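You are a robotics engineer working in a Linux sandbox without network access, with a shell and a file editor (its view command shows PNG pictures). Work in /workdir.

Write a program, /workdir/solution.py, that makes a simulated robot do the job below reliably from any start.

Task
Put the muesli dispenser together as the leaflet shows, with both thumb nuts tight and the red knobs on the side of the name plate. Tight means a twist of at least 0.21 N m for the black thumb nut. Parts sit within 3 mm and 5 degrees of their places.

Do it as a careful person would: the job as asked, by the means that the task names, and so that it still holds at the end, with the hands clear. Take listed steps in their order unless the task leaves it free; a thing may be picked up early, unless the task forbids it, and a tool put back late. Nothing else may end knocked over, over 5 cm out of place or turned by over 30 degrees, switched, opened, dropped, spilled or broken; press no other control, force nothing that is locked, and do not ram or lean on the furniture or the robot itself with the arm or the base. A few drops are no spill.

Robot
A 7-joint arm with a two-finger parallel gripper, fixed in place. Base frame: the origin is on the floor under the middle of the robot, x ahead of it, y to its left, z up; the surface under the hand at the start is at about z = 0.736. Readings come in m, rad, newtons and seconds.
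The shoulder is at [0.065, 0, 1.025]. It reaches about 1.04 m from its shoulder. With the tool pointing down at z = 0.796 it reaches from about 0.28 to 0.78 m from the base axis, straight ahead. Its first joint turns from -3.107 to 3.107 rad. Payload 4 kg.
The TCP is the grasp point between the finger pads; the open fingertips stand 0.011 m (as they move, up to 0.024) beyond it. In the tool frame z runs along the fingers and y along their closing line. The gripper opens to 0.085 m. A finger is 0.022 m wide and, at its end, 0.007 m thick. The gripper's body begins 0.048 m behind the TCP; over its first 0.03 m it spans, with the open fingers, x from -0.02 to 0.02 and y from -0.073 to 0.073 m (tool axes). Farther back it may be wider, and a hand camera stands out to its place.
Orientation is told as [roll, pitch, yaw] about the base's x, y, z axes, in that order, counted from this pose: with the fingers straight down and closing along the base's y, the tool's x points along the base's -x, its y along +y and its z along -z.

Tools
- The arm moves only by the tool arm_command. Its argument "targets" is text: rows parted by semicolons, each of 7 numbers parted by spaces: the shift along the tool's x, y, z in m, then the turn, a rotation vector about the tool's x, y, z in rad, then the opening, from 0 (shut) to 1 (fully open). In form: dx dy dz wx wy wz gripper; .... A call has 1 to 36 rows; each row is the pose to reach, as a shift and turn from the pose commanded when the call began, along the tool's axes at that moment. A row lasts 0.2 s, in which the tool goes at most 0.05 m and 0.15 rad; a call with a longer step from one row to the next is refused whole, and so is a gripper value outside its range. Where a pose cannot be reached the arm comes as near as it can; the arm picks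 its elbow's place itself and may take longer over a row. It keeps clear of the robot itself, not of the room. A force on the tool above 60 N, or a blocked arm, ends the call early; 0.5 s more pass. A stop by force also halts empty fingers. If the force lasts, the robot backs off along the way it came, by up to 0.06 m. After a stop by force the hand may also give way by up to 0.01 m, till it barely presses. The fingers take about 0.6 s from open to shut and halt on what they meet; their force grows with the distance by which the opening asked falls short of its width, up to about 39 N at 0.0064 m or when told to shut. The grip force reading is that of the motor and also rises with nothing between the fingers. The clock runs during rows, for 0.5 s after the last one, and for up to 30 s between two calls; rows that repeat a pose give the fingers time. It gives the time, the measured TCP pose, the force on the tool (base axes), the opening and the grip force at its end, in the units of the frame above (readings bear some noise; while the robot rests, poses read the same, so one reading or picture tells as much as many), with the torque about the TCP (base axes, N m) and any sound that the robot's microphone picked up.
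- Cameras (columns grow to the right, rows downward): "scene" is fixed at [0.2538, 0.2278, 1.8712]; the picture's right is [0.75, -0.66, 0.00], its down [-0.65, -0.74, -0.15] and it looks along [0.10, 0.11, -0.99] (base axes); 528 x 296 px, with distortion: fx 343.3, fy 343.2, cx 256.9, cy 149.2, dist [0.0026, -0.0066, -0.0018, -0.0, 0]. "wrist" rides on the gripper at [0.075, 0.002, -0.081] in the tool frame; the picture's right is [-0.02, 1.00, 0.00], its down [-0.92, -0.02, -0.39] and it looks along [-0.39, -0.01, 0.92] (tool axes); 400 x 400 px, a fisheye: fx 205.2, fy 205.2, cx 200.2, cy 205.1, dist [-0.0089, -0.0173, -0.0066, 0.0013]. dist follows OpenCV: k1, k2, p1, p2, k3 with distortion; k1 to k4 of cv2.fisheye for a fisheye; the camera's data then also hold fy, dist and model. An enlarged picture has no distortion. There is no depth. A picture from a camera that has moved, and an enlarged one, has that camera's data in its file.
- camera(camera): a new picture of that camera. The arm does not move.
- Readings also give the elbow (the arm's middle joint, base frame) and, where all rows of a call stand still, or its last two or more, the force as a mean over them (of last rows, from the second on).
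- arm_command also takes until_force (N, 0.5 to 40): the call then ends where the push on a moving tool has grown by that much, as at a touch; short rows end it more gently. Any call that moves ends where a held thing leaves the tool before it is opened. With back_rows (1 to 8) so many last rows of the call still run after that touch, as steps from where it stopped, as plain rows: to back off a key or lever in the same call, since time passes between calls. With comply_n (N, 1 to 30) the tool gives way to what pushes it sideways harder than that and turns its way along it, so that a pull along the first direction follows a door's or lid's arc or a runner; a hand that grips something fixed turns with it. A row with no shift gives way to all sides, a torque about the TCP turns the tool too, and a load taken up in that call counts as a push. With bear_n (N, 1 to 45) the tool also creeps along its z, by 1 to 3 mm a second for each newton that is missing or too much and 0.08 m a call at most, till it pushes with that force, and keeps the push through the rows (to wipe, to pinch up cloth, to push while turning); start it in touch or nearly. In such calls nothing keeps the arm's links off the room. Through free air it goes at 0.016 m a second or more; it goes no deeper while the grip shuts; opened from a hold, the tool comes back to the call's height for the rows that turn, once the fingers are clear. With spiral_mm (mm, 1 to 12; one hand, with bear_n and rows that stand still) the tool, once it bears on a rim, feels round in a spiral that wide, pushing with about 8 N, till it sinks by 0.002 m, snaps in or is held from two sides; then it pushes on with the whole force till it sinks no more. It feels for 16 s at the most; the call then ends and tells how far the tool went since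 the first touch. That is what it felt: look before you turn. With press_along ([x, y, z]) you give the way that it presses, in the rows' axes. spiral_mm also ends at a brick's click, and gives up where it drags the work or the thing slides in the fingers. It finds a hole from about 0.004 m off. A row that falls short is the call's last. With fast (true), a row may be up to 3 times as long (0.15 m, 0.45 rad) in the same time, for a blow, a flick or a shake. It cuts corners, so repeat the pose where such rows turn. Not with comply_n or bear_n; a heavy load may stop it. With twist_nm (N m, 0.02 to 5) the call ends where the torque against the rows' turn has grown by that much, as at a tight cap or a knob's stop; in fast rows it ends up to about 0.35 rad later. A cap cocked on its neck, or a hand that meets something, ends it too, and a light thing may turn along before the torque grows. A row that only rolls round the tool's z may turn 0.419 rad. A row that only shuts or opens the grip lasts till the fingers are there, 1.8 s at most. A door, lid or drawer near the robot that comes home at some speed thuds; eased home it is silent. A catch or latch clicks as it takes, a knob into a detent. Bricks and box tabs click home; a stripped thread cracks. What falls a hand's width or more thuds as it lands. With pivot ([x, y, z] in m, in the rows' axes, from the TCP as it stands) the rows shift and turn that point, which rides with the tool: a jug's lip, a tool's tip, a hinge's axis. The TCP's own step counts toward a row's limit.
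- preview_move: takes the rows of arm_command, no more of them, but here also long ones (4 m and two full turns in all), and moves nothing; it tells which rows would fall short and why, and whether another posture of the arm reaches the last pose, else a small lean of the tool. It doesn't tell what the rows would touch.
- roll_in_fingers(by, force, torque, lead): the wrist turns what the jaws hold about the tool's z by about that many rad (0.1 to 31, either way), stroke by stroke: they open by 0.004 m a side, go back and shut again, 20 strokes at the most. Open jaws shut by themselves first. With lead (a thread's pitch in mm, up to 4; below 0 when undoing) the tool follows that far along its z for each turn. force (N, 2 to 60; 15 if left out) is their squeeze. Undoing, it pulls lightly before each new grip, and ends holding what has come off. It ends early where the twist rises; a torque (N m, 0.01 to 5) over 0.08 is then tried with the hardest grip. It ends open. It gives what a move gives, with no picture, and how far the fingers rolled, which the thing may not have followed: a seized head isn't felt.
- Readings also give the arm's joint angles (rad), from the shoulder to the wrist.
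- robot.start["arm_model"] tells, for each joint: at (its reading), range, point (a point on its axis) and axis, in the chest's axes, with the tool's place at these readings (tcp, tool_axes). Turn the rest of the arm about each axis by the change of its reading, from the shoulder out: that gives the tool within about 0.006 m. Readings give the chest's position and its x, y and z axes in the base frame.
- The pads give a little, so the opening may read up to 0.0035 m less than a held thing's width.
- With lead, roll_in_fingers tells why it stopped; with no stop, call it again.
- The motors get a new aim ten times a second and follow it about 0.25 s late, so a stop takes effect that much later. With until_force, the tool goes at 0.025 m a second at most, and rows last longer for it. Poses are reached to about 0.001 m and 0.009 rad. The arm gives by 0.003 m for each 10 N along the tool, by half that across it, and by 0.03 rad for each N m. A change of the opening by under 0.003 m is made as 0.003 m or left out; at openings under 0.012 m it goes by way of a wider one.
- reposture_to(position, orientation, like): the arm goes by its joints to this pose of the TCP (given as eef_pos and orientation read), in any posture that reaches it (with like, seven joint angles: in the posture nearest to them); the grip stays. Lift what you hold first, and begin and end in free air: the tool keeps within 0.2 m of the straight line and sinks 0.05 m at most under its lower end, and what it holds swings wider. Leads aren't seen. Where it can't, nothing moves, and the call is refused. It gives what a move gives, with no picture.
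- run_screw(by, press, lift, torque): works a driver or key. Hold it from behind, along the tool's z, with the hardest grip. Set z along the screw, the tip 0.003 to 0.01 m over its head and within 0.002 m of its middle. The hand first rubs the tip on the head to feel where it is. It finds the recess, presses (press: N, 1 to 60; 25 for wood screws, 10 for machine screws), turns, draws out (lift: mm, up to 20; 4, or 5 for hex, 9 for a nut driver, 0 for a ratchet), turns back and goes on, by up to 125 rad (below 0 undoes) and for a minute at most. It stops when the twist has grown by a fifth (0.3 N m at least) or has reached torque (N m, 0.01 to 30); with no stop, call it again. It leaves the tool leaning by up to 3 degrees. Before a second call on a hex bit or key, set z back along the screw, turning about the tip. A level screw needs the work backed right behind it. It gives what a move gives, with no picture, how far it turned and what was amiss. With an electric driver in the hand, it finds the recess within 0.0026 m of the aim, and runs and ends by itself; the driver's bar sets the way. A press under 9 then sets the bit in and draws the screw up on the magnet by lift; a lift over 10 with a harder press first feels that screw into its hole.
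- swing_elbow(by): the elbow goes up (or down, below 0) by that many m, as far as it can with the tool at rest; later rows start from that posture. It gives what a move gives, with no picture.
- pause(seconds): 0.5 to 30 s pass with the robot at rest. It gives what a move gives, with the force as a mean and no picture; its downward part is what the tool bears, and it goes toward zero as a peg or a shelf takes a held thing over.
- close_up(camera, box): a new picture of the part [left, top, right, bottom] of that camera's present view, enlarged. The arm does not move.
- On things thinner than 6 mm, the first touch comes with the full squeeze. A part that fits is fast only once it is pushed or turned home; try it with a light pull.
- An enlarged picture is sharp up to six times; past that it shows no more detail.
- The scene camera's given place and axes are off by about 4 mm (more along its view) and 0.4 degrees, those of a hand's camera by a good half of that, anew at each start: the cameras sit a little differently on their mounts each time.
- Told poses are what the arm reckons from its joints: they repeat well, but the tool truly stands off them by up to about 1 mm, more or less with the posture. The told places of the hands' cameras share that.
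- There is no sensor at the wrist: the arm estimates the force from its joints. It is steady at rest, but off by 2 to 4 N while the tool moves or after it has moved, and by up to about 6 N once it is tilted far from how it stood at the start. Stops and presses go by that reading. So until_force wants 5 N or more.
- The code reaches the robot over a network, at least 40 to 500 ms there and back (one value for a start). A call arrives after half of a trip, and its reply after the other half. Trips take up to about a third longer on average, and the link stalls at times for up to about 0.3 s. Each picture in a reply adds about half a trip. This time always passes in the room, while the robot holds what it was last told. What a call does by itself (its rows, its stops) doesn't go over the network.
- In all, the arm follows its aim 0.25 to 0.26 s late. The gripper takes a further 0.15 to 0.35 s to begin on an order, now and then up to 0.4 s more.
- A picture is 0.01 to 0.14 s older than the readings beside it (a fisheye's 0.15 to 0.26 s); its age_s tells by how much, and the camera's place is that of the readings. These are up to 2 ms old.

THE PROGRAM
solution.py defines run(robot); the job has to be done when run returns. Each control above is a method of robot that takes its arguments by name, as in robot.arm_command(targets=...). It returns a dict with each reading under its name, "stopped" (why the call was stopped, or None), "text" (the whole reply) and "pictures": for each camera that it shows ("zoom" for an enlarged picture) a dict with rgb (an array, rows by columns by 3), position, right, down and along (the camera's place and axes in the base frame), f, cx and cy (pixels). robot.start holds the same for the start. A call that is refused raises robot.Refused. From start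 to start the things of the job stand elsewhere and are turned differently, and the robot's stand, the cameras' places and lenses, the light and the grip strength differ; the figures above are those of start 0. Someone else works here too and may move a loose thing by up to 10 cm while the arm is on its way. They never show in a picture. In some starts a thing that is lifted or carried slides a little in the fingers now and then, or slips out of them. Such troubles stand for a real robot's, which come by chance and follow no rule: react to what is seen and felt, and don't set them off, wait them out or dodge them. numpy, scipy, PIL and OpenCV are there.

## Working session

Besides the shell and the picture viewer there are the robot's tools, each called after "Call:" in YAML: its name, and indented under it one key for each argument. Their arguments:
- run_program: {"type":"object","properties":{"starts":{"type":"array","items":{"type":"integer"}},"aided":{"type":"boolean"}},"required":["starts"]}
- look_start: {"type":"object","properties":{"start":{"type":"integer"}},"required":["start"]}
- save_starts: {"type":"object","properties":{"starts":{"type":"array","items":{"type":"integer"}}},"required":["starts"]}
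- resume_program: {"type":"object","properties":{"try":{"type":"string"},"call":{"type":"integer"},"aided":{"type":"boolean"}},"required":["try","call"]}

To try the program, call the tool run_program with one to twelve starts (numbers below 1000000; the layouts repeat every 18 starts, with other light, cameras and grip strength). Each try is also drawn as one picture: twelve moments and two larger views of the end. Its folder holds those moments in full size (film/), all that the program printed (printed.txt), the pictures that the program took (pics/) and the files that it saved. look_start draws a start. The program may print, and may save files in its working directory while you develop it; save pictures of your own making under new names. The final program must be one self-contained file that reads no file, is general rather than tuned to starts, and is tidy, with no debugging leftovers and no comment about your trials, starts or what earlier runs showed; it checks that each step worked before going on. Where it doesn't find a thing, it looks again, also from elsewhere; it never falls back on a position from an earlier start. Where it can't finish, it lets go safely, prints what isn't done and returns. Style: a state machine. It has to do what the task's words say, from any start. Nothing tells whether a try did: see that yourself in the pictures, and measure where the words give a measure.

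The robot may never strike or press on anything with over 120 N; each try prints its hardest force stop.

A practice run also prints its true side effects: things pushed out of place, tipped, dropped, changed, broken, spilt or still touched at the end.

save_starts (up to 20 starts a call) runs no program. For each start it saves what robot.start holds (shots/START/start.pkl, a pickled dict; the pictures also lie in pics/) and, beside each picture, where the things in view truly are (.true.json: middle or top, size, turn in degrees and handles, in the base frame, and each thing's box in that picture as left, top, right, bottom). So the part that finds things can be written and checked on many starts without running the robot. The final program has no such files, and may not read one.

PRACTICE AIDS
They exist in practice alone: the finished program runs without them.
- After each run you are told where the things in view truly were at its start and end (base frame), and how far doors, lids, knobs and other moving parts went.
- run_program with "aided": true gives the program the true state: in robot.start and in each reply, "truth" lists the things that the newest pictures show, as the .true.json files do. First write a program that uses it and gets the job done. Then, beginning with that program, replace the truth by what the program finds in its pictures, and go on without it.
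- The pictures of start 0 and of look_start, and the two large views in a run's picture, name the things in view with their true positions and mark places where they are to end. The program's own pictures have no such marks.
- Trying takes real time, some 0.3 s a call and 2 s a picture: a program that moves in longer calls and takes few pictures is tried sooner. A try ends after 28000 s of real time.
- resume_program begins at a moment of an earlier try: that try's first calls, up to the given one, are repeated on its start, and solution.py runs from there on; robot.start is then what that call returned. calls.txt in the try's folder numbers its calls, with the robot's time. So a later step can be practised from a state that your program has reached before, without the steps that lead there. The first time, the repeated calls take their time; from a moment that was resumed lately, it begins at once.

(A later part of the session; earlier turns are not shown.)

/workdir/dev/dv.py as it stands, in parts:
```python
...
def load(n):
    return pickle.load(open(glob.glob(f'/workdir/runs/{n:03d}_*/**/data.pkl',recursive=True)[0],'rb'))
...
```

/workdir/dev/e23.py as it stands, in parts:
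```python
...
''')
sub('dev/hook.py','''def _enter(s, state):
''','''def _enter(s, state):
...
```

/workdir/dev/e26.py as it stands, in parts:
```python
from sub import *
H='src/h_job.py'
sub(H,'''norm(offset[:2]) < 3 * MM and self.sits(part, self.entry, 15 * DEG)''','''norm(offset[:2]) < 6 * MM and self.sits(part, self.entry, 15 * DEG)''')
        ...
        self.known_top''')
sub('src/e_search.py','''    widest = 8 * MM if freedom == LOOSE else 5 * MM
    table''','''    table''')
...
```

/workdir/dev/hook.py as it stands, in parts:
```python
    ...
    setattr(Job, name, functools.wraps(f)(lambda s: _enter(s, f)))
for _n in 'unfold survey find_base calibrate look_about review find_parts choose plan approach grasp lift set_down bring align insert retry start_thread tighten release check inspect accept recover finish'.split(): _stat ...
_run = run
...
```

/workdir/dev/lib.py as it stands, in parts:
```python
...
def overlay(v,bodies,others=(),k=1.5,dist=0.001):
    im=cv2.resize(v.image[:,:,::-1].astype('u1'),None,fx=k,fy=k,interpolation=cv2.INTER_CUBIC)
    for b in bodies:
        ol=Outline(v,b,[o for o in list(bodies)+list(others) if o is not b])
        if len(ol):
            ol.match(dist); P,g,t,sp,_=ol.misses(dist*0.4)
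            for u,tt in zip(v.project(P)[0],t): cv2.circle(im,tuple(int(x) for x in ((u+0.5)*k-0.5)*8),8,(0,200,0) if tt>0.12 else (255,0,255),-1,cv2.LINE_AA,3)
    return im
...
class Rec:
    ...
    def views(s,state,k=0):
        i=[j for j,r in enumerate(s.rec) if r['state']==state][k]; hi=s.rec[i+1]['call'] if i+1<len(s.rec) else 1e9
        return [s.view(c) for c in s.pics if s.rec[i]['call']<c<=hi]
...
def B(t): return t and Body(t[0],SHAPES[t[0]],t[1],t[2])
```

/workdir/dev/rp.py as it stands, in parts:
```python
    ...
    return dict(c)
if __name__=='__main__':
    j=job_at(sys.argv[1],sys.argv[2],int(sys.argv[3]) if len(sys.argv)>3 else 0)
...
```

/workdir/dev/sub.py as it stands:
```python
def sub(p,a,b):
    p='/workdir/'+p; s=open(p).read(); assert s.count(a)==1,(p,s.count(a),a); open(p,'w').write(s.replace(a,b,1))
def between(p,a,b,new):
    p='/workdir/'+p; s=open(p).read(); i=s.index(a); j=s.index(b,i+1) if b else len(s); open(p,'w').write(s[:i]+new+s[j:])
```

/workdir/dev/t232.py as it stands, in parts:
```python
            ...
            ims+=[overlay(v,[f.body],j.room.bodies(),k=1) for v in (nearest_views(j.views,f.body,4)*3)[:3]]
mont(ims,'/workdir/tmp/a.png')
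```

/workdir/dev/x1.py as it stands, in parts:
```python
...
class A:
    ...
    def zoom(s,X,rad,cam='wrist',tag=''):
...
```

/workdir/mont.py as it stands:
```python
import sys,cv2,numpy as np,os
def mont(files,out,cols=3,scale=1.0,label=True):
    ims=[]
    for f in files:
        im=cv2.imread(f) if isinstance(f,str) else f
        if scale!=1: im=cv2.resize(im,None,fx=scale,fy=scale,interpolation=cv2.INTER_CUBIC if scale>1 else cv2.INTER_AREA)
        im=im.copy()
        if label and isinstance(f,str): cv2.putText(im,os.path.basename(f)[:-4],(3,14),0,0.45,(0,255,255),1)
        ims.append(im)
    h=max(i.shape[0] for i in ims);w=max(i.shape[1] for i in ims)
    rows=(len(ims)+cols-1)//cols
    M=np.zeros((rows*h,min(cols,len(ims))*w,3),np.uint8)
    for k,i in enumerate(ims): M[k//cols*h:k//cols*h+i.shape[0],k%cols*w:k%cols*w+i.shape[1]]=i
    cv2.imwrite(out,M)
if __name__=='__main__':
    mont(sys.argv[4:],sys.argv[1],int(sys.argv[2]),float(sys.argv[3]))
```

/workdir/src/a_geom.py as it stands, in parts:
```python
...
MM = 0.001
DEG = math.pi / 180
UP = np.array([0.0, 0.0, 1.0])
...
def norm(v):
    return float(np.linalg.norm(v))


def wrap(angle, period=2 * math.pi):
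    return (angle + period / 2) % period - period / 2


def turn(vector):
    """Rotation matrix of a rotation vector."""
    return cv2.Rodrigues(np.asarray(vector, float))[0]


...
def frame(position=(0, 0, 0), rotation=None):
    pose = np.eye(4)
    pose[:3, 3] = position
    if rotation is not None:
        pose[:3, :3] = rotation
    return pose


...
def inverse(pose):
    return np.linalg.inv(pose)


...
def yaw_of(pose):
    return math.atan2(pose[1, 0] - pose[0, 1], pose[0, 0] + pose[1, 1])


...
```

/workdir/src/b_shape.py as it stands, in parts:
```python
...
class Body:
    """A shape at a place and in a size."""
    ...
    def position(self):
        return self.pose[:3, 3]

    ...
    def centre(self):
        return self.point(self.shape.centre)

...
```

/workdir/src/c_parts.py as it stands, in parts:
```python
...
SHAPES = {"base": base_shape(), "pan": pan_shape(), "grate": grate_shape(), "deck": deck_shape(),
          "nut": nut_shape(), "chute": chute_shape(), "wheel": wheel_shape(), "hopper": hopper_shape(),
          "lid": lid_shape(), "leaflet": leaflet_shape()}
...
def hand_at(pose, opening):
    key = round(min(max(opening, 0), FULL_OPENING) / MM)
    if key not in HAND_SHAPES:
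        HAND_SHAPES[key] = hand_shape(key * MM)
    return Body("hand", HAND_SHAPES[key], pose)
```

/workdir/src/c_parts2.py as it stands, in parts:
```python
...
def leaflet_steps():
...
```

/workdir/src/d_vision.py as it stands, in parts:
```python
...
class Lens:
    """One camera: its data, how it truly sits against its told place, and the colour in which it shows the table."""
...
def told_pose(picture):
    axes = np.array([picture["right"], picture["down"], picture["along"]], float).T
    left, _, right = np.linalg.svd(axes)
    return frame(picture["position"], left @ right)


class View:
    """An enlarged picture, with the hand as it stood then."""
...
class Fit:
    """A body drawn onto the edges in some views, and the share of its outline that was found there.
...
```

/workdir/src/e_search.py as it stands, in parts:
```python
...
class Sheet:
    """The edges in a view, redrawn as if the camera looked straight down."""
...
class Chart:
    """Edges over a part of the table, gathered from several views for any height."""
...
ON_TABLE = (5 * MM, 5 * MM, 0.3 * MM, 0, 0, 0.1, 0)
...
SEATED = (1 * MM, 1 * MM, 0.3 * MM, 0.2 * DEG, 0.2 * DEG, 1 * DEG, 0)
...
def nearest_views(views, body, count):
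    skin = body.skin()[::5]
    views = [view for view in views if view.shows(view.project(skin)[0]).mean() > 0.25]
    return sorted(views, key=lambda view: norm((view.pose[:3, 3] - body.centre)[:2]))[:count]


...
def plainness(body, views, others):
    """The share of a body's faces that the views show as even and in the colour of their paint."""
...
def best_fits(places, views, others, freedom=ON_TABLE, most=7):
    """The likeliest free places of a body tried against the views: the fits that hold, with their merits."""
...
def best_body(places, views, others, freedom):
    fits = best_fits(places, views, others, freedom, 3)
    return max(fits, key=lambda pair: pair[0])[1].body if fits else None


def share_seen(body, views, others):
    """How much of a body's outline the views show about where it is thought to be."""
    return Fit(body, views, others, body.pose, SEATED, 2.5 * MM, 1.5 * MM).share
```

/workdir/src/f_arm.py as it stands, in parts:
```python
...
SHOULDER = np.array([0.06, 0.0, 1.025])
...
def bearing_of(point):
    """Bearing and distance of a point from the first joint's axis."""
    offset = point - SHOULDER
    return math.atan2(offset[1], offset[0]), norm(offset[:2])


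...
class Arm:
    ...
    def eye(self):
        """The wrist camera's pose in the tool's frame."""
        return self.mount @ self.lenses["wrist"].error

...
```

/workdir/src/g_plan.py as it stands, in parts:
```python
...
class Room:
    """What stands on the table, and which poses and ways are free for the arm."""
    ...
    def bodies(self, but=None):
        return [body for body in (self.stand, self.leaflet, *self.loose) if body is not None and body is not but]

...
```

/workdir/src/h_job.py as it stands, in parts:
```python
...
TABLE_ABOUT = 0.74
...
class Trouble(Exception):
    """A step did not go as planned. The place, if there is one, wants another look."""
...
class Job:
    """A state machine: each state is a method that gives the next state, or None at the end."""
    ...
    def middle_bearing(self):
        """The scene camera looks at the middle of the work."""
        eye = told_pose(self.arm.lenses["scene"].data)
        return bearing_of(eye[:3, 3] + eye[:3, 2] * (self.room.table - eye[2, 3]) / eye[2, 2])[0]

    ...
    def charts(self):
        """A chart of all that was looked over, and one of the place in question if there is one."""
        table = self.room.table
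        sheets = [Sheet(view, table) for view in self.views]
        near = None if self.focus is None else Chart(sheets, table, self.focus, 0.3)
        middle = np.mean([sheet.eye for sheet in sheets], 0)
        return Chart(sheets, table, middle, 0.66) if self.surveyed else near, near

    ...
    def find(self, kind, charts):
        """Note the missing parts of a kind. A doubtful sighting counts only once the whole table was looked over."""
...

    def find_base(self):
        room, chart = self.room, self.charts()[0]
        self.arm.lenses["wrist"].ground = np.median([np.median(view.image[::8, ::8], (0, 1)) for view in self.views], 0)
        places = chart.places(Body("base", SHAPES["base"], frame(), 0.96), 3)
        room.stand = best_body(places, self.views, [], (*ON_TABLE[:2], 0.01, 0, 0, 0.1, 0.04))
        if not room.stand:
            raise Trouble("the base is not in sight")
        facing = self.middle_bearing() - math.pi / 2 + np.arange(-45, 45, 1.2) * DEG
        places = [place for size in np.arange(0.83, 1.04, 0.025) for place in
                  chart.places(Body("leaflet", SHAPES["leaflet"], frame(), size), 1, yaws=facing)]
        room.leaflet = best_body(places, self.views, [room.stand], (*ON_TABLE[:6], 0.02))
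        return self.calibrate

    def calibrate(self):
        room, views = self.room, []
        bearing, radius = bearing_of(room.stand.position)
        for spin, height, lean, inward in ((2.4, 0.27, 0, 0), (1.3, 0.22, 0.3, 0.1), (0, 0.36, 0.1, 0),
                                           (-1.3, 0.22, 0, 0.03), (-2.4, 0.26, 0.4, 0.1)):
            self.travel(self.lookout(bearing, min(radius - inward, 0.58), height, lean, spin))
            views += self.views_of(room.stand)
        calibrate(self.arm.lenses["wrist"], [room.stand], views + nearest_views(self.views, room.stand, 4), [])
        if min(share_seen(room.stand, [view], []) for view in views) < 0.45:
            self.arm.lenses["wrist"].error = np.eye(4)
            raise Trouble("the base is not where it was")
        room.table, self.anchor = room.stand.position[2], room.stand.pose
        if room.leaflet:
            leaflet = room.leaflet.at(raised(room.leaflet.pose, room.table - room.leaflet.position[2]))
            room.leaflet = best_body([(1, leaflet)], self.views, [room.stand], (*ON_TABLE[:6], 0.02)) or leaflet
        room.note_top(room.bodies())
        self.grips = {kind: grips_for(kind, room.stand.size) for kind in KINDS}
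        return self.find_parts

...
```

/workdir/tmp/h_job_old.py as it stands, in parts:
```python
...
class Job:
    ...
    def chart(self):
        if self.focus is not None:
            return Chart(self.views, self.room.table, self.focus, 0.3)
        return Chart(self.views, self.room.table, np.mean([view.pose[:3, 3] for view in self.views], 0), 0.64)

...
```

Call:
run_program:
  starts: [240,243,235,241]
  aided: true

```text
start 240: the program ran to its end; ended at 207 s after 127 calls; force stops 0; side effects: the hand isn't clear of md base; picture: runs/027_start240/film.png
truly, at the start (base frame, m): muesli dispenser base middle [0.487, 0.25, 0.819], turned -62.0 degrees; crumb pan middle [0.145, 0.415, 0.757], turned -56.0 degrees; wire grate middle [0.634, -0.143, 0.763], turned -45.0 degrees; dispenser deck middle [0.358, 0.12, 0.753], turned -45.0 degrees; portion chute middle [0.585, 0.377, 0.791], turned 67.0 degrees; paddle wheel middle [0.544, 0.457, 0.766], turned 122.0 degrees; muesli hopper middle [0.393, 0.573, 0.813], turned -56.0 degrees; muesli hopper lid middle [0.316, 0.457, 0.765], turned -50.0 degrees; portion chute middle [0.824, -0.172, 0.791], turned -125.0 degrees; paddle wheel middle [0.728, 0.22, 0.766], turned -107.0 degrees; muesli hopper middle [0.873, -0.012, 0.813], turned -122.0 degrees; muesli hopper lid middle [0.601, 0.044, 0.765], turned -44.0 degrees; black thumb nut middle [0.184, 0.526, 0.756], turned 148.0 degrees; black thumb nut middle [0.505, -0.064, 0.756], turned 170.0 degrees
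truly, at the end (base frame, m): muesli dispenser base middle [0.487, 0.25, 0.819], turned -62.0 degrees; crumb pan middle [0.487, 0.251, 0.77], turned -62.0 degrees; wire grate middle [0.487, 0.251, 0.781], turned -62.0 degrees; dispenser deck middle [0.358, 0.12, 0.753], turned -45.0 degrees; portion chute middle [0.585, 0.377, 0.791], turned 67.0 degrees; paddle wheel middle [0.544, 0.457, 0.766], turned 122.0 degrees; muesli hopper middle [0.393, 0.573, 0.813], turned -56.0 degrees; muesli hopper lid middle [0.316, 0.457, 0.765], turned -50.0 degrees; portion chute middle [0.824, -0.172, 0.791], turned -125.0 degrees; paddle wheel middle [0.728, 0.22, 0.766], turned -107.0 degrees; muesli hopper middle [0.873, -0.012, 0.813], turned -122.0 degrees; muesli hopper lid middle [0.601, 0.044, 0.765], turned -44.0 degrees; black thumb nut middle [0.184, 0.526, 0.756], turned 148.0 degrees; black thumb nut middle [0.505, -0.064, 0.756], turned 170.0 degrees; muesli dispenser leaflet middle [0.732, 0.474, 0.876], turned -53.0 degrees
ution.py", line 2327, in run
    Job(robot).run()
    ~~~~~~~~~~~~~~^^
  File "solution.py", line 1640, in run
    state = state()
  File "solution.py", line 2441, in _ch
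    if s.steps and s.step.name == 'deck': raise _Stop()
                                          ^^^^^^^^^^^^^
<run_path>._Stop

start 243: the program ran to its end; ended at 247 s after 128 calls; force stops 0; side effects: none; picture: runs/027_start243/film.png
truly, at the start (base frame, m): muesli dispenser base middle [0.551, 0.161, 0.814], turned -74.0 degrees; crumb pan middle [0.311, 0.406, 0.75], turned -79.0 degrees; wire grate middle [0.499, -0.266, 0.756], turned 150.0 degrees; dispenser deck middle [0.375, 0.012, 0.746], turned 109.0 degrees; portion chute middle [0.692, 0.159, 0.785], turned 39.0 degrees; paddle wheel middle [0.478, 0.545, 0.759], turned -80.0 degrees; muesli hopper middle [0.62, 0.495, 0.808], turned 138.0 degrees; muesli hopper lid middle [0.484, 0.38, 0.758], turned -74.0 degrees; portion chute middle [0.681, -0.082, 0.785], turned -76.0 degrees; paddle wheel middle [0.669, -0.331, 0.759], turned -176.0 degrees; muesli hopper middle [0.79, -0.195, 0.808], turned 138.0 degrees; muesli hopper lid middle [0.561, -0.073, 0.758], turned -71.0 degrees; black thumb nut middle [0.327, 0.634, 0.749], turned -59.0 degrees; black thumb nut middle [0.738, -0.055, 0.749], turned -44.0 degrees
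truly, at the end (base frame, m): muesli dispenser base middle [0.551, 0.161, 0.814], turned -74.0 degrees; crumb pan middle [0.551, 0.16, 0.763], turned -74.0 degrees; wire grate middle [0.502, -0.266, 0.756], turned 149.0 degrees; dispenser deck middle [0.375, 0.012, 0.746], turned 109.0 degrees; portion chute middle [0.692, 0.159, 0.785], turned 39.0 degrees; paddle wheel middle [0.478, 0.545, 0.759], turned -80.0 degrees; muesli hopper middle [0.62, 0.495, 0.808], turned 138.0 degrees; muesli hopper lid middle [0.484, 0.38, 0.758], turned -74.0 degrees; portion chute middle [0.681, -0.082, 0.785], turned -76.0 degrees; paddle wheel middle [0.669, -0.331, 0.759], turned -176.0 degrees; muesli hopper middle [0.79, -0.195, 0.808], turned 138.0 degrees; muesli hopper lid middle [0.561, -0.073, 0.758], turned -71.0 degrees; black thumb nut middle [0.327, 0.634, 0.749], turned -59.0 degrees; black thumb nut middle [0.738, -0.055, 0.749], turned -44.0 degrees
bring: stopped in row 5: the held thing left the tool; the commanded pose is now the measured one
lift: stopped in row 5: the held thing left the tool; the commanded pose is now the measured one
Not done: grate, deck, left nut, right nut, left chute, right chute, left wheel, right wheel, left hopper, right hopper, left lid, right lid

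start 235: the program ran to its end; ended at 221 s after 122 calls; force stops 0; side effects: the hand isn't clear of md base; picture: runs/027_start235/film.png
truly, at the start (base frame, m): muesli dispenser base middle [0.602, 0.315, 0.819], turned 31.0 degrees; crumb pan middle [0.231, 0.412, 0.756], turned -56.0 degrees; wire grate middle [0.694, -0.062, 0.762], turned -51.0 degrees; dispenser deck middle [0.411, 0.195, 0.752], turned -49.0 degrees; portion chute middle [0.421, 0.425, 0.791], turned -147.0 degrees; paddle wheel middle [0.076, 0.602, 0.765], turned -68.0 degrees; muesli hopper middle [0.472, 0.543, 0.813], turned -89.0 degrees; muesli hopper lid middle [0.322, 0.548, 0.764], turned -147.0 degrees; portion chute middle [0.806, 0.276, 0.791], turned -70.0 degrees; paddle wheel middle [0.772, 0.078, 0.765], turned -52.0 degrees; muesli hopper middle [0.877, 0.143, 0.813], turned 96.0 degrees; muesli hopper lid middle [0.674, 0.177, 0.764], turned -36.0 degrees; black thumb nut middle [0.185, 0.645, 0.755], turned 96.0 degrees; black thumb nut middle [0.577, 0.061, 0.755], turned 110.0 degrees
truly, at the end (base frame, m): muesli dispenser base middle [0.602, 0.315, 0.819], turned 31.0 degrees; crumb pan middle [0.601, 0.315, 0.769], turned -149.0 degrees; wire grate middle [0.6, 0.315, 0.78], turned -149.0 degrees; dispenser deck middle [0.411, 0.195, 0.752], turned -49.0 degrees; portion chute middle [0.421, 0.425, 0.791], turned -147.0 degrees; paddle wheel middle [0.076, 0.602, 0.765], turned -68.0 degrees; muesli hopper middle [0.472, 0.543, 0.813], turned -89.0 degrees; muesli hopper lid middle [0.322, 0.548, 0.764], turned -147.0 degrees; portion chute middle [0.806, 0.276, 0.791], turned -70.0 degrees; paddle wheel middle [0.772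, 0.078, 0.765], turned -52.0 degrees; muesli hopper middle [0.877, 0.143, 0.813], turned 96.0 degrees; muesli hopper lid middle [0.674, 0.177, 0.764], turned -36.0 degrees; black thumb nut middle [0.185, 0.645, 0.755], turned 96.0 degrees; black thumb nut middle [0.577, 0.061, 0.755], turned 110.0 degrees; muesli dispenser leaflet middle [0.731, 0.573, 0.87], turned -46.0 degrees
ution.py", line 2327, in run
    Job(robot).run()
    ~~~~~~~~~~~~~~^^
  File "solution.py", line 1640, in run
    state = state()
  File "solution.py", line 2441, in _ch
    if s.steps and s.step.name == 'deck': raise _Stop()
                                          ^^^^^^^^^^^^^
<run_path>._Stop

start 241: the program ran to its end; ended at 375 s after 185 calls; force stops 0; side effects: the hand isn't clear of md base; picture: runs/027_start241/film.png
truly, at the start (base frame, m): muesli dispenser base middle [0.475, -0.234, 0.801], turned 80.0 degrees; crumb pan middle [0.347, 0.096, 0.741], turned -100.0 degrees; wire grate middle [0.275, -0.458, 0.748], turned -89.0 degrees; dispenser deck middle [0.321, -0.196, 0.738], turned -100.0 degrees; portion chute middle [0.67, -0.033, 0.775], turned -22.0 degrees; paddle wheel middle [0.477, 0.206, 0.75], turned 75.0 degrees; muesli hopper middle [0.743, 0.065, 0.796], turned 45.0 degrees; muesli hopper lid middle [0.554, 0.06, 0.75], turned -102.0 degrees; portion chute middle [0.578, -0.471, 0.775], turned 179.0 degrees; paddle wheel middle [0.359, -0.649, 0.75], turned 3.0 degrees; muesli hopper middle [0.539, -0.636, 0.796], turned 131.0 degrees; muesli hopper lid middle [0.422, -0.482, 0.75], turned -102.0 degrees; black thumb nut middle [0.716, 0.177, 0.74], turned 178.0 degrees; black thumb nut middle [0.68, -0.527, 0.74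], turned 173.0 degrees; muesli dispenser leaflet middle [0.783, -0.281, 0.875], turned -99.0 degrees
truly, at the end (base frame, m): muesli dispenser base middle [0.475, -0.234, 0.801], turned 80.0 degrees; crumb pan middle [0.475, -0.234, 0.754], turned 80.0 degrees; wire grate middle [0.474, -0.234, 0.764], turned -99.0 degrees; dispenser deck middle [0.321, -0.196, 0.738], turned -100.0 degrees; portion chute middle [0.67, -0.033, 0.775], turned -22.0 degrees; paddle wheel middle [0.477, 0.206, 0.75], turned 75.0 degrees; muesli hopper middle [0.743, 0.065, 0.796], turned 45.0 degrees; muesli hopper lid middle [0.554, 0.06, 0.75], turned -102.0 degrees; portion chute middle [0.578, -0.471, 0.775], turned 179.0 degrees; paddle wheel middle [0.359, -0.649, 0.75], turned 3.0 degrees; muesli hopper middle [0.539, -0.636, 0.796], turned 131.0 degrees; muesli hopper lid middle [0.422, -0.482, 0.75], turned -102.0 degrees; black thumb nut middle [0.716, 0.177, 0.74], turned 178.0 degrees; black thumb nut middle [0.68, -0.527, 0.74], turned 173.0 degrees; muesli dispenser leaflet middle [0.783, -0.281, 0.875], turned -99.0 degrees
approach: the grate is not where it was
ution.py", line 2327, in run
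    Job(robot).run()
    ~~~~~~~~~~~~~~^^
  File "solution.py", line 1640, in run
    state = state()
  File "solution.py", line 2441, in _ch
    if s.steps and s.step.name == 'deck': raise _Stop()
                                          ^^^^^^^^^^^^^
<run_path>._Stop
```

```bash
cd /workdir && cat > dev/raw.py <<'EOF'
from lib import *
import json,types
def pic(run,n):
    f=glob.glob('/workdir/runs/%s/pics/%03d_*.json'%(run,n))[0]; d=json.load(open(f)); d['rgb']=cv2.imread(f[:-4]+'png')[:,:,::-1]; return d
def rawjob(run,mount):
    j=Job.__new__(Job); j.room=Room(TABLE_ABOUT); j.steps=leaflet_steps(); j.built,j.drawn={"base": np.eye(4)},{"base": np.eye(4)}; j.grips={}
    j.errand=j.load=j.gripped=j.focus=j.anchor=None; j.surveyed=True; j.mirages=[]; j.attempts=j.balked=0
    j.arm=types.SimpleNamespace(lenses={'wrist':Lens('wrist',pic(run,2)),'scene':Lens('scene',pic(run,3))})
    N=sorted(int(os.path.basename(f)[:3]) for f in glob.glob('/workdir/runs/%s/pics/*zoom.json'%run))
    def view(n):
        p=pic(run,n); v=View(p,j.arm.lenses['wrist'],hand_at(told_pose(p)@inverse(mount),0.085)); v.call=n; return v
    j.N=N; j.view=view
    return j
if __name__=='__main__':
    R=Rec('027_start240'); print('good',R.rec[-1]['table'],R.rec[-1]['stand'][2],R.rec[-1]['error'][:3,3]*1e3,R.rec[-1]['ground'])
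    j=rawjob('026_start240',R.rec[-1]['mount']); print(j.N[:24])
    j.views=[j.view(n) for n in j.N[:16]]; j.find_base(); s=j.room.stand; print(s.position,s.size,yaw_of(s.pose)/DEG,j.arm.lenses['wrist'].ground)
    cal=[[j.view(n)] for n in j.N[16:21]]; C=[c[0] for c in cal]; j.travel=lambda p:0; j.lookout=lambda *a:0; j.views_of=lambda b:cal.pop(0)
    j.calibrate(); s=j.room.stand; print(s.position,s.size,yaw_of(s.pose)/DEG,j.arm.lenses['wrist'].error[:3,3]*1e3,[round(share_seen(s,[v],[]),2) for v in C])
    ch=j.charts()
    for kind in ("deck", "pan", "grate", "hopper", "lid", "chute", "wheel", "nut"):
        for f in j.find(kind,ch): print(kind,f.body.centre,'%.2f'%f.share)
    mont([overlay(v,j.room.bodies(),k=1) for v in C[:3]+j.views[-3:]],'/workdir/tmp/a.png')
EOF
cd dev && python3 raw.py
```

```text
good 0.7483004530312424 0.9444639664201755 [1.436 3.339 2.235] [162.612 163.501 163.287]
[9, 10, 13, 14, 16, 17, 20, 21, 23, 24, 27, 28, 30, 33, 35, 38, 42, 44, 47, 49, 52, 58, 59, 61]
[0.49  0.252 0.748] 0.9467074868194463 -62.04206267694484 [171.378 173.988 173.941]
[0.487 0.249 0.749] 0.9441823162266278 -62.22516184184787 [1.423 3.618 1.926] [0.83, 0.72, 0.97, 0.92, 0.84]
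deck [0.357 0.12  0.753] 0.87
pan [-0.056  0.726  0.757] 0.53
grate [ 0.634 -0.144  0.764] 0.75
hopper [0.394 0.572 0.813] 0.76
hopper [ 0.873 -0.014  0.813] 0.72
lid [0.601 0.043 0.766] 0.87
chute [0.585 0.376 0.791] 0.83
chute [ 0.824 -0.173  0.791] 0.70
wheel [0.545 0.456 0.766] 0.97
wheel [0.728 0.219 0.766] 0.94
nut [ 0.505 -0.064  0.756] 0.85
```

View /workdir/tmp/a.png

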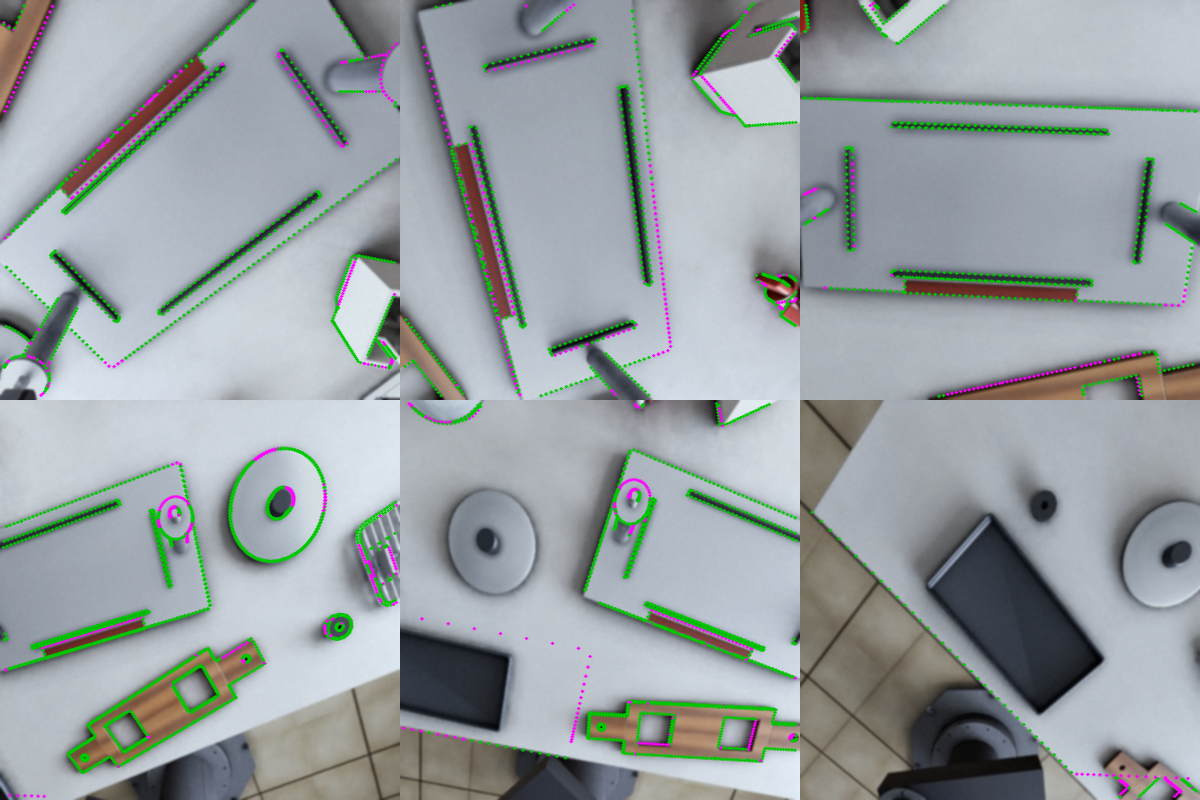

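```bash
cd /workdir && grep -n -A22 "def leaflet_shape" src/c_parts.py; cat > dev/leaf.py <<'EOF'
from raw import *
from fd import *
import lib
def run1(j,facing,truth):
    room=j.room; room.table=TABLE_ABOUT; chart=j.charts()[0]
    facing=facing+np.arange(-45,45,1.2)*DEG
    places=[p for size in np.arange(0.83,1.04,0.025) for p in chart.places(Body("leaflet",SHAPES["leaflet"],frame(),size),1,yaws=facing)]
    ims=[]
    for s,b in sorted(places,key=lambda p:-p[0]):
        V=nearest_views(j.views,b,6); f=Fit(b,V,[room.stand],frame(b.centre),(*ON_TABLE[:6],0.02),5*MM,2*MM)
        print(' s %.2f size %.2f'%(s,b.size),b.centre,'yaw %.0f share %.2f n %d V %d plain %.2f size %.3f'%(yaw_of(b.pose)/DEG,f.share,f.count,len(V),plainness(f.body,V,[room.stand]),f.body.size))
        if norm(b.centre[:2]-truth)<0.05 and not ims: ims=[overlay(v,[f.body],k=1) for v in V]
    return ims
R=Rec('027_start240'); j=rawjob('026_start240',R.rec[-1]['mount']); j.views=[j.view(n) for n in j.N[:16]]; j.find_base()
L=B(R.rec[-1]['leaflet']); print('good',L.centre,L.size,yaw_of(L.pose)/DEG)
ims=run1(j,j.middle_bearing()-math.pi/2,L.centre[:2])
mont(ims or [overlay(v,[L],k=1) for v in nearest_views(j.views,L,6)],'/workdir/tmp/a.png')
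EOF
cd dev && python3 leaf.py; python3 - <<'EOF'
from lib import *
out=[]
for d in sorted(glob.glob('/workdir/runs/02[0-5]_*/rec.pkl')):
    r=pickle.load(open(d,'rb'))['rec'][-1]; L=B(r['leaflet']); n=int(d.split('start')[1].split('/')[0])
    if L is None: out.append((n%18,n,'NONE')); continue
    b,rad=bearing_of(L.centre); out.append((n%18,n,'%.0f/%.2f/%.0f/%.2f'%(b/DEG,rad,wrap(yaw_of(L.pose)-b+math.pi/2)/DEG,L.size)))
for k in range(18): print(k,*[o[2] for o in out if o[0]==k])
EOF
```

```text
138:def leaflet_shape():
139-    """A board that leans back toward +y, taken as solid down to the table."""
140-    shape = Shape(12)
141-    profile = [(-104, 0), (-104, 4), (61, 287), (66, 284), (104, 0)]
142-    shape.solid(np.array([(x, y, z) for x in (-227, 227) for y, z in profile], float), WHITE)
143-    shape.edge([(-227, -104, 4), (227, -104, 4), (227, 61, 287), (-227, 61, 287)], closed=True, always=True)
144-    return shape
145-
146-
147-SHAPES = {"base": base_shape(), "pan": pan_shape(), "grate": grate_shape(), "deck": deck_shape(),
148-          "nut": nut_shape(), "chute": chute_shape(), "wheel": wheel_shape(), "hopper": hopper_shape(),
149-          "lid": lid_shape(), "leaflet": leaflet_shape()}
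150-
151-
152-# ------------------------------------------------------------ the hand's form
153-
154-FULL_OPENING = 0.0853
155-HAND_SHAPES = {}
156-
157-
158-def fingertip(opening):
159-    """How far the fingertips stand beyond the TCP: the linkage carries them out as it shuts."""
160-    return math.sqrt(0.0575 ** 2 - (0.037 - (FULL_OPENING - opening) / 2) ** 2) - 0.033
good [0.738 0.478 0.877] 0.8975899097429999 -53.41292557899363
 s 0.43 size 0.98 [0.137 0.464 0.881] yaw -53 share 0.52 n 144 V 3 plain 0.85 size 0.983
 s 0.42 size 1.03 [0.147 0.459 0.888] yaw -53 share 0.53 n 141 V 3 plain 0.87 size 1.024
 s 0.42 size 1.01 [0.142 0.461 0.884] yaw -53 share 0.53 n 143 V 3 plain 0.86 size 0.997
 s 0.41 size 0.96 [0.132 0.466 0.877] yaw -53 share 0.53 n 147 V 3 plain 0.85 size 0.957
 s 0.41 size 0.91 [0.119 0.474 0.87 ] yaw -53 share 0.46 n 158 V 3 plain 0.85 size 0.898
 s 0.41 size 0.83 [0.104 0.481 0.859] yaw -53 share 0.43 n 173 V 3 plain 0.86 size 0.823
 s 0.41 size 0.93 [0.127 0.469 0.873] yaw -53 share 0.49 n 152 V 3 plain 0.85 size 0.931
 s 0.41 size 0.88 [0.114 0.476 0.866] yaw -53 share 0.43 n 163 V 3 plain 0.86 size 0.878
 s 0.40 size 0.85 [0.109 0.479 0.863] yaw -53 share 0.44 n 170 V 3 plain 0.82 size 0.848
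0 48/0.84/-1/0.95 48/0.84/-1/0.95 48/0.84/-1/0.95
1 41/0.89/4/0.87 41/0.89/4/0.86 40/0.89/4/0.87
2 -3/0.82/-4/0.96 -3/0.82/-4/0.96
3 26/0.87/5/0.87 26/0.87/5/0.87
4 -22/0.80/14/1.02 -22/0.78/14/1.00
5 6/0.76/6/1.00 6/0.76/5/1.00 6/0.76/6/1.00
6 35/0.82/1/0.89 36/0.82/0/0.83
7 -21/0.78/11/0.97 -21/0.78/12/0.99 -21/0.77/12/0.99
8 32/0.83/10/0.96 32/0.83/10/0.96
9 14/0.82/-4/1.01 14/0.82/-4/1.00
10 15/0.87/-2/0.88 15/0.87/-2/0.88
11 18/0.84/10/0.95 18/0.84/10/0.96
12 37/0.83/-2/0.95 37/0.83/-2/0.96 37/0.83/-2/0.96 37/0.83/-2/0.95
13 -24/0.78/9/0.99 -24/0.78/9/0.99 -24/0.78/9/0.99
14 40/0.85/4/0.98 40/0.84/4/0.97 41/0.84/4/0.95
15 53/0.86/-3/0.95 53/0.86/-3/0.95 53/0.86/-3/0.95 53/0.86/-3/0.95
16 48/0.84/6/0.98 48/0.85/6/0.99 48/0.84/6/0.98 48/0.84/6/0.98
17 9/0.76/-0/1.00 9/0.76/-0/1.00
```

View /workdir/tmp/a.png

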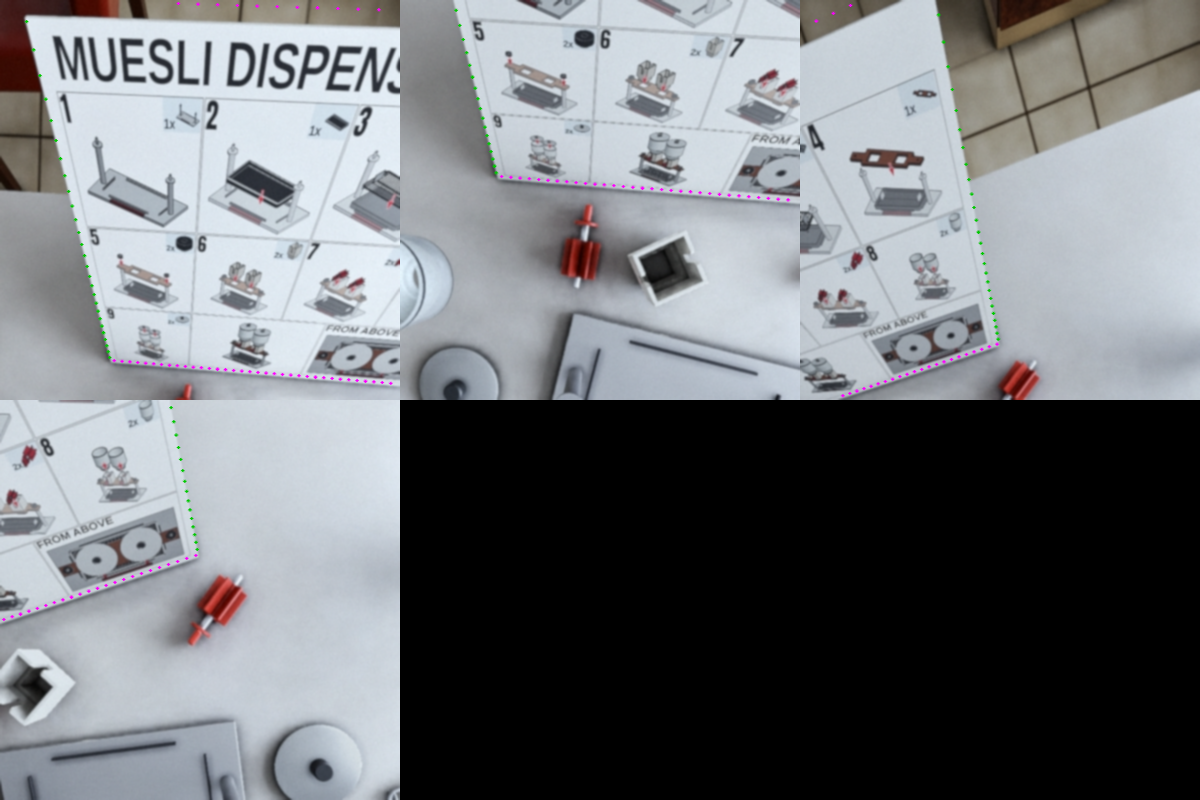

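```bash
cd /workdir && cat > dev/leaf2.py <<'EOF'
from raw import *
import lib
mount=Rec('027_start240').rec[-1]['mount']
for run in sys.argv[1:]:
    j=rawjob(run,mount); j.views=[j.view(n) for n in j.N[:16]]; room=j.room; chart=j.charts()[0]
    j.arm.lenses["wrist"].ground = np.median([np.median(view.image[::8, ::8], (0, 1)) for view in j.views], 0)
    P=chart.places(Body("base", SHAPES["base"], frame(), 0.96), 3)
    F=sorted(best_fits(P,j.views,[],(*ON_TABLE[:2], 0.01, 0, 0, 0.1, 0.04),3),key=lambda p:-p[0]); room.stand=F[0][1].body
    o=run[-3:]+' base '+' '.join('%.2f'%p[0] for p in P)+' sh %.2f'%F[0][1].share
    table=room.stand.position[2]; mb=j.middle_bearing()
    chart=Chart([Sheet(v,table) for v in j.views],table,SHOULDER+0.85*np.array([math.cos(mb),math.sin(mb),0]),0.4)
    facing=mb-math.pi/2+np.arange(-45,45,1.2)*DEG
    places=[p for size in np.arange(0.83,1.04,0.025) for p in chart.places(Body("leaflet",SHAPES["leaflet"],frame(),size),1,yaws=facing)]
    for s,b in sorted(places,key=lambda p:-p[0])[:3]:
        V=nearest_views(j.views,b,6); f=Fit(b,V,[room.stand],frame(b.centre),(*ON_TABLE[:6],0.02),5*MM,2*MM); be,rad=bearing_of(f.body.centre)
        o+=' | s%.2f sh%.2f pl%.2f %.0f/%.2f/%.2f'%(s,f.share,plainness(f.body,V,[room.stand]),(be-mb)/DEG,rad,f.body.size)
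    print(o,flush=True)
EOF
cd dev; L=($(ls -d ../runs/02[356]_*/ | xargs -n1 basename)); (timeout 560 python3 leaf2.py ${L[@]:0:18} > ../tmp/o1 2>&1 &  timeout 560 python3 leaf2.py ${L[@]:18} > ../tmp/o2 2>&1; wait); cat ../tmp/o1 ../tmp/o2 | cut -c1-105
```

```text
198 base 0.43 0.36 0.29 sh 0.71 | s0.60 sh1.00 pl0.78 -0/0.85/0.95 | s0.57 sh0.99 pl0.77 0/0.84/0.92 | s0
199 base 0.45 0.33 0.31 sh 0.83 | s0.54 sh1.00 pl0.77 6/0.88/0.86 | s0.51 sh0.94 pl0.74 5/0.88/0.84 | s0.
200 base 0.57 0.38 0.37 sh 0.83 | s0.52 sh0.78 pl0.78 12/0.82/0.88 | s0.51 sh0.80 pl0.74 10/0.83/0.98 | s
201 base 0.52 0.37 0.35 sh 0.86 | s0.61 sh1.00 pl0.78 1/0.87/0.88 | s0.56 sh0.97 pl0.77 1/0.87/0.85 | s0.
202 base 0.49 0.32 0.30 sh 0.73 | s0.49 sh0.76 pl0.81 10/0.78/0.89 | s0.49 sh0.66 pl0.79 11/0.78/0.96 | s
203 base 0.54 0.34 0.32 sh 0.79 | s0.45 sh1.00 pl0.79 4/0.76/1.01 | s0.44 sh0.87 pl0.80 4/0.76/1.03 | s0.
204 base 0.51 0.37 0.34 sh 0.84 | s0.48 sh0.97 pl0.79 13/0.83/0.90 | s0.46 sh0.80 pl0.84 14/0.82/0.82 | s
205 base 0.40 0.29 0.29 sh 0.55 | s0.50 sh0.67 pl0.78 8/0.77/0.82 | s0.49 sh0.77 pl0.79 9/0.77/0.88 | s0.
206 base 0.43 0.32 0.31 sh 0.77 | s0.58 sh1.00 pl0.76 9/0.83/0.96 | s0.54 sh0.87 pl0.75 9/0.83/0.98 | s0.
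207 base 0.41 0.37 0.33 sh 0.73 | s0.53 sh1.00 pl0.80 1/0.82/1.01 | s0.49 sh0.88 pl0.81 1/0.82/0.98 | s0.
208 base 0.42 0.32 0.30 sh 0.82 | s0.51 sh1.00 pl0.77 -6/0.87/0.87 | s0.47 sh0.79 pl0.79 -5/0.87/0.83 | s
209 base 0.45 0.36 0.36 sh 0.86 | s0.53 sh0.99 pl0.78 0/0.84/0.95 | s0.50 sh0.81 pl0.83 1/0.83/0.88 | s0.
221 base 0.54 0.37 0.37 sh 0.88 | s0.42 sh0.97 pl0.79 7/0.76/1.01 | s0.42 sh0.75 pl0.77 7/0.76/1.03 | s0.
222 base 0.48 0.33 0.31 sh 0.76 | s0.53 sh0.82 pl0.74 11/0.83/0.90 | s0.49 sh0.72 pl0.81 12/0.82/0.83 | s
223 base 0.35 0.31 0.28 sh 0.58 | s0.49 sh0.83 pl0.77 6/0.77/0.98 | s0.47 sh0.64 pl0.79 4/0.77/0.85 | s0.
224 base 0.47 0.34 0.32 sh 0.71 | s0.49 sh0.90 pl0.74 9/0.83/0.95 | s0.47 sh0.82 pl0.81 10/0.82/0.87 | s0
225 base 0.43 0.35 0.30 sh 0.62 | s0.55 sh1.00 pl0.76 -6/0.82/1.00 | s0.52 sh0.79 pl0.80 -5/0.81/0.96 | s
226 base 0.42 0.34 0.29 sh 0.76 | s0.56 sh1.00 pl0.77 -0/0.87/0.88 | s0.51 sh0.82 pl0.78 -0/0.87/0.85 | s
227 base 0.46 0.35 0.34 sh 0.71 | s0.52 sh1.00 pl0.83 3/0.84/0.96 | s0.51 sh0.85 pl0.82 4/0.83/0.88 | s0.
228 base 0.54 0.38 0.37 sh 0.74 | s0.56 sh1.00 pl0.76 -2/0.83/0.95 | s0.51 sh0.95 pl0.79 -2/0.83/0.93 | s
229 base 0.46 0.42 0.31 sh 0.62 | s0.57 sh0.93 pl0.71 4/0.78/0.99 | s0.53 sh0.69 pl0.78 1/0.77/0.83 | s0.
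230 base 0.49 0.37 0.36 sh 0.73 | s0.53 sh1.00 pl0.70 4/0.85/0.98 | s0.51 sh0.99 pl0.74 4/0.84/0.95 | s0.
231 base 0.44 0.35 0.32 sh 0.80 | s0.54 sh0.85 pl0.77 2/0.86/0.87 | s0.54 sh1.00 pl0.78 1/0.86/0.96 | s0.
232 base 0.48 0.38 0.34 sh 0.74 | s0.56 sh1.00 pl0.75 -1/0.84/0.98 | s0.54 sh0.96 pl0.77 -1/0.84/0.95 | s
233 base 0.52 0.34 0.30 sh 0.86 | s0.56 sh1.00 pl0.83 0/0.76/1.01 | s0.54 sh0.72 pl0.76 2/0.75/0.93 | s0.
234 base 0.35 0.31 0.28 sh 0.62 | s0.59 sh1.00 pl0.69 2/0.84/0.94 | s0.56 sh1.00 pl0.68 2/0.84/0.94 | s0.
235 base 0.47 0.36 0.34 sh 0.82 | s0.54 sh0.84 pl0.74 4/0.89/0.88 | s0.52 sh1.00 pl0.76 4/0.89/0.87 | s0.
236 base 0.54 0.37 0.36 sh 0.85 | s0.50 sh1.00 pl0.78 7/0.83/0.96 | s0.48 sh0.77 pl0.78 9/0.82/0.83 | s0.
237 base 0.46 0.34 0.31 sh 0.87 | s0.60 sh0.99 pl0.78 -0/0.87/0.87 | s0.55 sh0.92 pl0.76 0/0.87/0.85 | s0
238 base 0.43 0.30 0.29 sh 0.70 | s0.48 sh0.68 pl0.79 12/0.78/0.89 | s0.47 sh0.67 pl0.80 11/0.78/0.86 | s
239 base 0.56 0.34 0.32 sh 0.72 | s0.42 sh1.00 pl0.76 3/0.76/1.01 | s0.41 sh1.00 pl0.79 3/0.76/1.02 | s0.
240 base 0.53 0.34 0.33 sh 0.75 | s0.39 sh0.90 pl0.77 4/0.83/0.90 | s0.38 sh0.81 pl0.82 5/0.83/0.89 | s0.
241 base 0.40 0.33 0.28 sh 0.53 | s0.51 sh0.73 pl0.75 10/0.77/0.93 | s0.51 sh0.83 pl0.73 11/0.77/0.98 | s
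242 base 0.44 0.34 0.32 sh 0.79 | s0.56 sh0.94 pl0.73 9/0.83/0.95 | s0.52 sh0.86 pl0.74 10/0.83/0.98 | s0
243 base 0.43 0.35 0.34 sh 0.74 | s0.57 sh1.00 pl0.81 2/0.82/1.00 | s0.54 sh0.93 pl0.82 2/0.82/0.98 | s0.
244 base 0.43 0.34 0.29 sh 0.80 | s0.54 sh1.00 pl0.82 1/0.87/0.88 | s0.47 sh0.94 pl0.83 1/0.87/0.86 | s0.
```

```bash
cd /workdir && cat > dev/e27.py <<'EOF'
from sub import *
H='src/h_job.py'
between(H,'''    def find_base(self):''','''    def calibrate(self):''','''    def find_base(self):
        room, chart = self.room, self.charts()[0]
        self.arm.lenses["wrist"].ground = np.median([np.median(view.image[::8, ::8], (0, 1)) for view in self.views], 0)
        places = [place for size in (0.92, 0.96, 1.0) for place in chart.places(Body("base", SHAPES["base"], frame(), size), 2)]
        room.stand = best_body(places, self.views, [], (*ON_TABLE[:2], 0.01, 0, 0, 0.1, 0.04))
        if not room.stand:
            raise Trouble("the base is not in sight")
        return self.find_leaflet

    def find_leaflet(self):
        """The leaflet stands behind the work and faces the robot."""
        room, bearing, table = self.room, self.middle_bearing(), self.room.stand.position[2]
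        chart = Chart([Sheet(view, table) for view in self.views], table, SHOULDER + turn(UP * bearing) @ X * 0.85, 0.4)
        facing = bearing - math.pi / 2 + np.arange(-45, 45, 1.2) * DEG
        places = [place for size in np.arange(0.83, 1.04, 0.025) for place in
                  chart.places(Body("leaflet", SHAPES["leaflet"], frame(), size), 1, yaws=facing)]
        room.leaflet = best_body(places, self.views, [room.stand], (*ON_TABLE[:6], 0.02))
        if not room.leaflet and self.attempts < 2:
            raise Trouble("the leaflet is not in sight")
        return self.calibrate

''')
sub('src/e_search.py','fits = best_fits(places, views, others, freedom, 3)','fits = best_fits(places, views, others, freedom, len(places))')
sub('dev/hook.py',"find_base calibrate","find_base find_leaflet calibrate")
EOF
(cd dev && python3 e27.py); cat > dev/leaf3.py <<'EOF'
from raw import *
mount=Rec('027_start240').rec[-1]['mount']
for run in sys.argv[1:]:
    j=rawjob(run,mount); j.views=[j.view(n) for n in j.N[:16]]; room=j.room; t=time.process_time(); j.find_base(); j.find_leaflet(); t=time.process_time()-t; s=room.stand
    sh=Fit(s,nearest_views(j.views,s,6),[],s.pose,SEATED,3*MM,2*MM).share; a=room.leaflet.size; z,sz=s.position[2],s.size
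    cal=[[j.view(n)] for n in j.N[16:21]]; C=[c[0] for c in cal]; j.travel=lambda p:0; j.lookout=lambda *a:0; j.views_of=lambda b:cal.pop(0)
    import lib; lib.grips_for=lambda *a:0
    j.calibrate()
    print('%2d'%(int(run[-3:])%18),'%.2f dz%.0f ds%.0f min%.2f L%.2f/%.2f t%.0f'%(sh,(z-room.table)*1e3,(sz-room.stand.size)*100,min(share_seen(room.stand,[v],[]) for v in C),a,room.leaflet.size,t),flush=True)
EOF
cd dev; L=($(ls -d ../runs/02[356]_*/ | xargs -n1 basename)); (timeout 560 python3 leaf3.py ${L[@]:0:18} > ../tmp/o1 2>&1 &  timeout 560 python3 leaf3.py ${L[@]:18} > ../tmp/o2 2>&1; wait); cat ../tmp/o1 ../tmp/o2 | sort -n | paste - - -
```

```text
 0 0.75 dz-4 ds-0 min0.84 L0.94/0.95 t16	 0 0.83 dz-4 ds0 min0.83 L0.95/0.95 t14	 1 0.76 dz-5 ds1 min0.79 L0.87/0.86 t15
 1 0.83 dz7 ds-1 min0.79 L0.86/0.86 t17	 2 0.82 dz1 ds-0 min0.86 L0.96/0.96 t18	 2 0.85 dz-1 ds0 min0.84 L0.96/0.96 t17
 3 0.86 dz-3 ds1 min0.83 L0.88/0.88 t15	 3 0.91 dz-2 ds0 min0.82 L0.87/0.87 t18	 4 0.70 dz-0 ds1 min0.83 L1.01/1.00 t16
 4 0.73 dz-1 ds0 min0.85 L1.00/1.00 t18	 5 0.72 dz-1 ds2 min0.78 L1.01/1.00 t16	 5 0.79 dz-5 ds1 min0.81 L1.01/1.00 t15
 5 0.88 dz-3 ds0 min0.86 L1.01/1.00 t15	 6 0.75 dz-1 ds0 min0.72 L0.90/0.89 t15	 6 0.76 dz-3 ds2 min0.86 L0.90/0.91 t15
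 6 0.84 dz-9 ds1 min0.74 L0.90/0.89 t15	 7 0.76 dz-1 ds-0 min0.80 L0.99/0.99 t16	 7 0.78 dz-5 ds0 min0.86 L0.97/0.97 t19
 7 0.83 dz-1 ds0 min0.85 L0.99/0.99 t18	 8 0.69 dz3 ds0 min0.82 L0.95/0.96 t13	 8 0.77 dz0 ds0 min0.82 L0.96/0.96 t14
 8 0.79 dz1 ds0 min0.80 L0.95/0.95 t16	 9 0.72 dz-3 ds0 min0.83 L1.01/1.00 t16	 9 0.74 dz-4 ds0 min0.82 L1.00/1.00 t15
 9 0.76 dz-4 ds0 min0.82 L1.00/1.00 t15	10 0.76 dz-1 ds0 min0.87 L0.88/0.87 t14	10 0.80 dz-4 ds1 min0.81 L0.88/0.88 t13
10 0.82 dz0 ds0 min0.87 L0.87/0.87 t15	11 0.70 dz4 ds-0 min0.81 L0.96/0.96 t15	11 0.85 dz-0 ds-0 min0.85 L0.95/0.96 t16
12 0.74 dz4 ds0 min0.77 L0.95/0.95 t15	13 0.69 dz-1 ds1 min0.86 L0.99/0.99 t17	14 0.73 dz-3 ds0 min0.85 L0.98/0.98 t14
15 0.77 dz3 ds0 min0.83 L0.95/0.95 t16	16 0.78 dz4 ds0 min0.85 L0.98/0.98 t20	17 0.86 dz-7 ds1 min0.85 L1.01/1.01 t18
```

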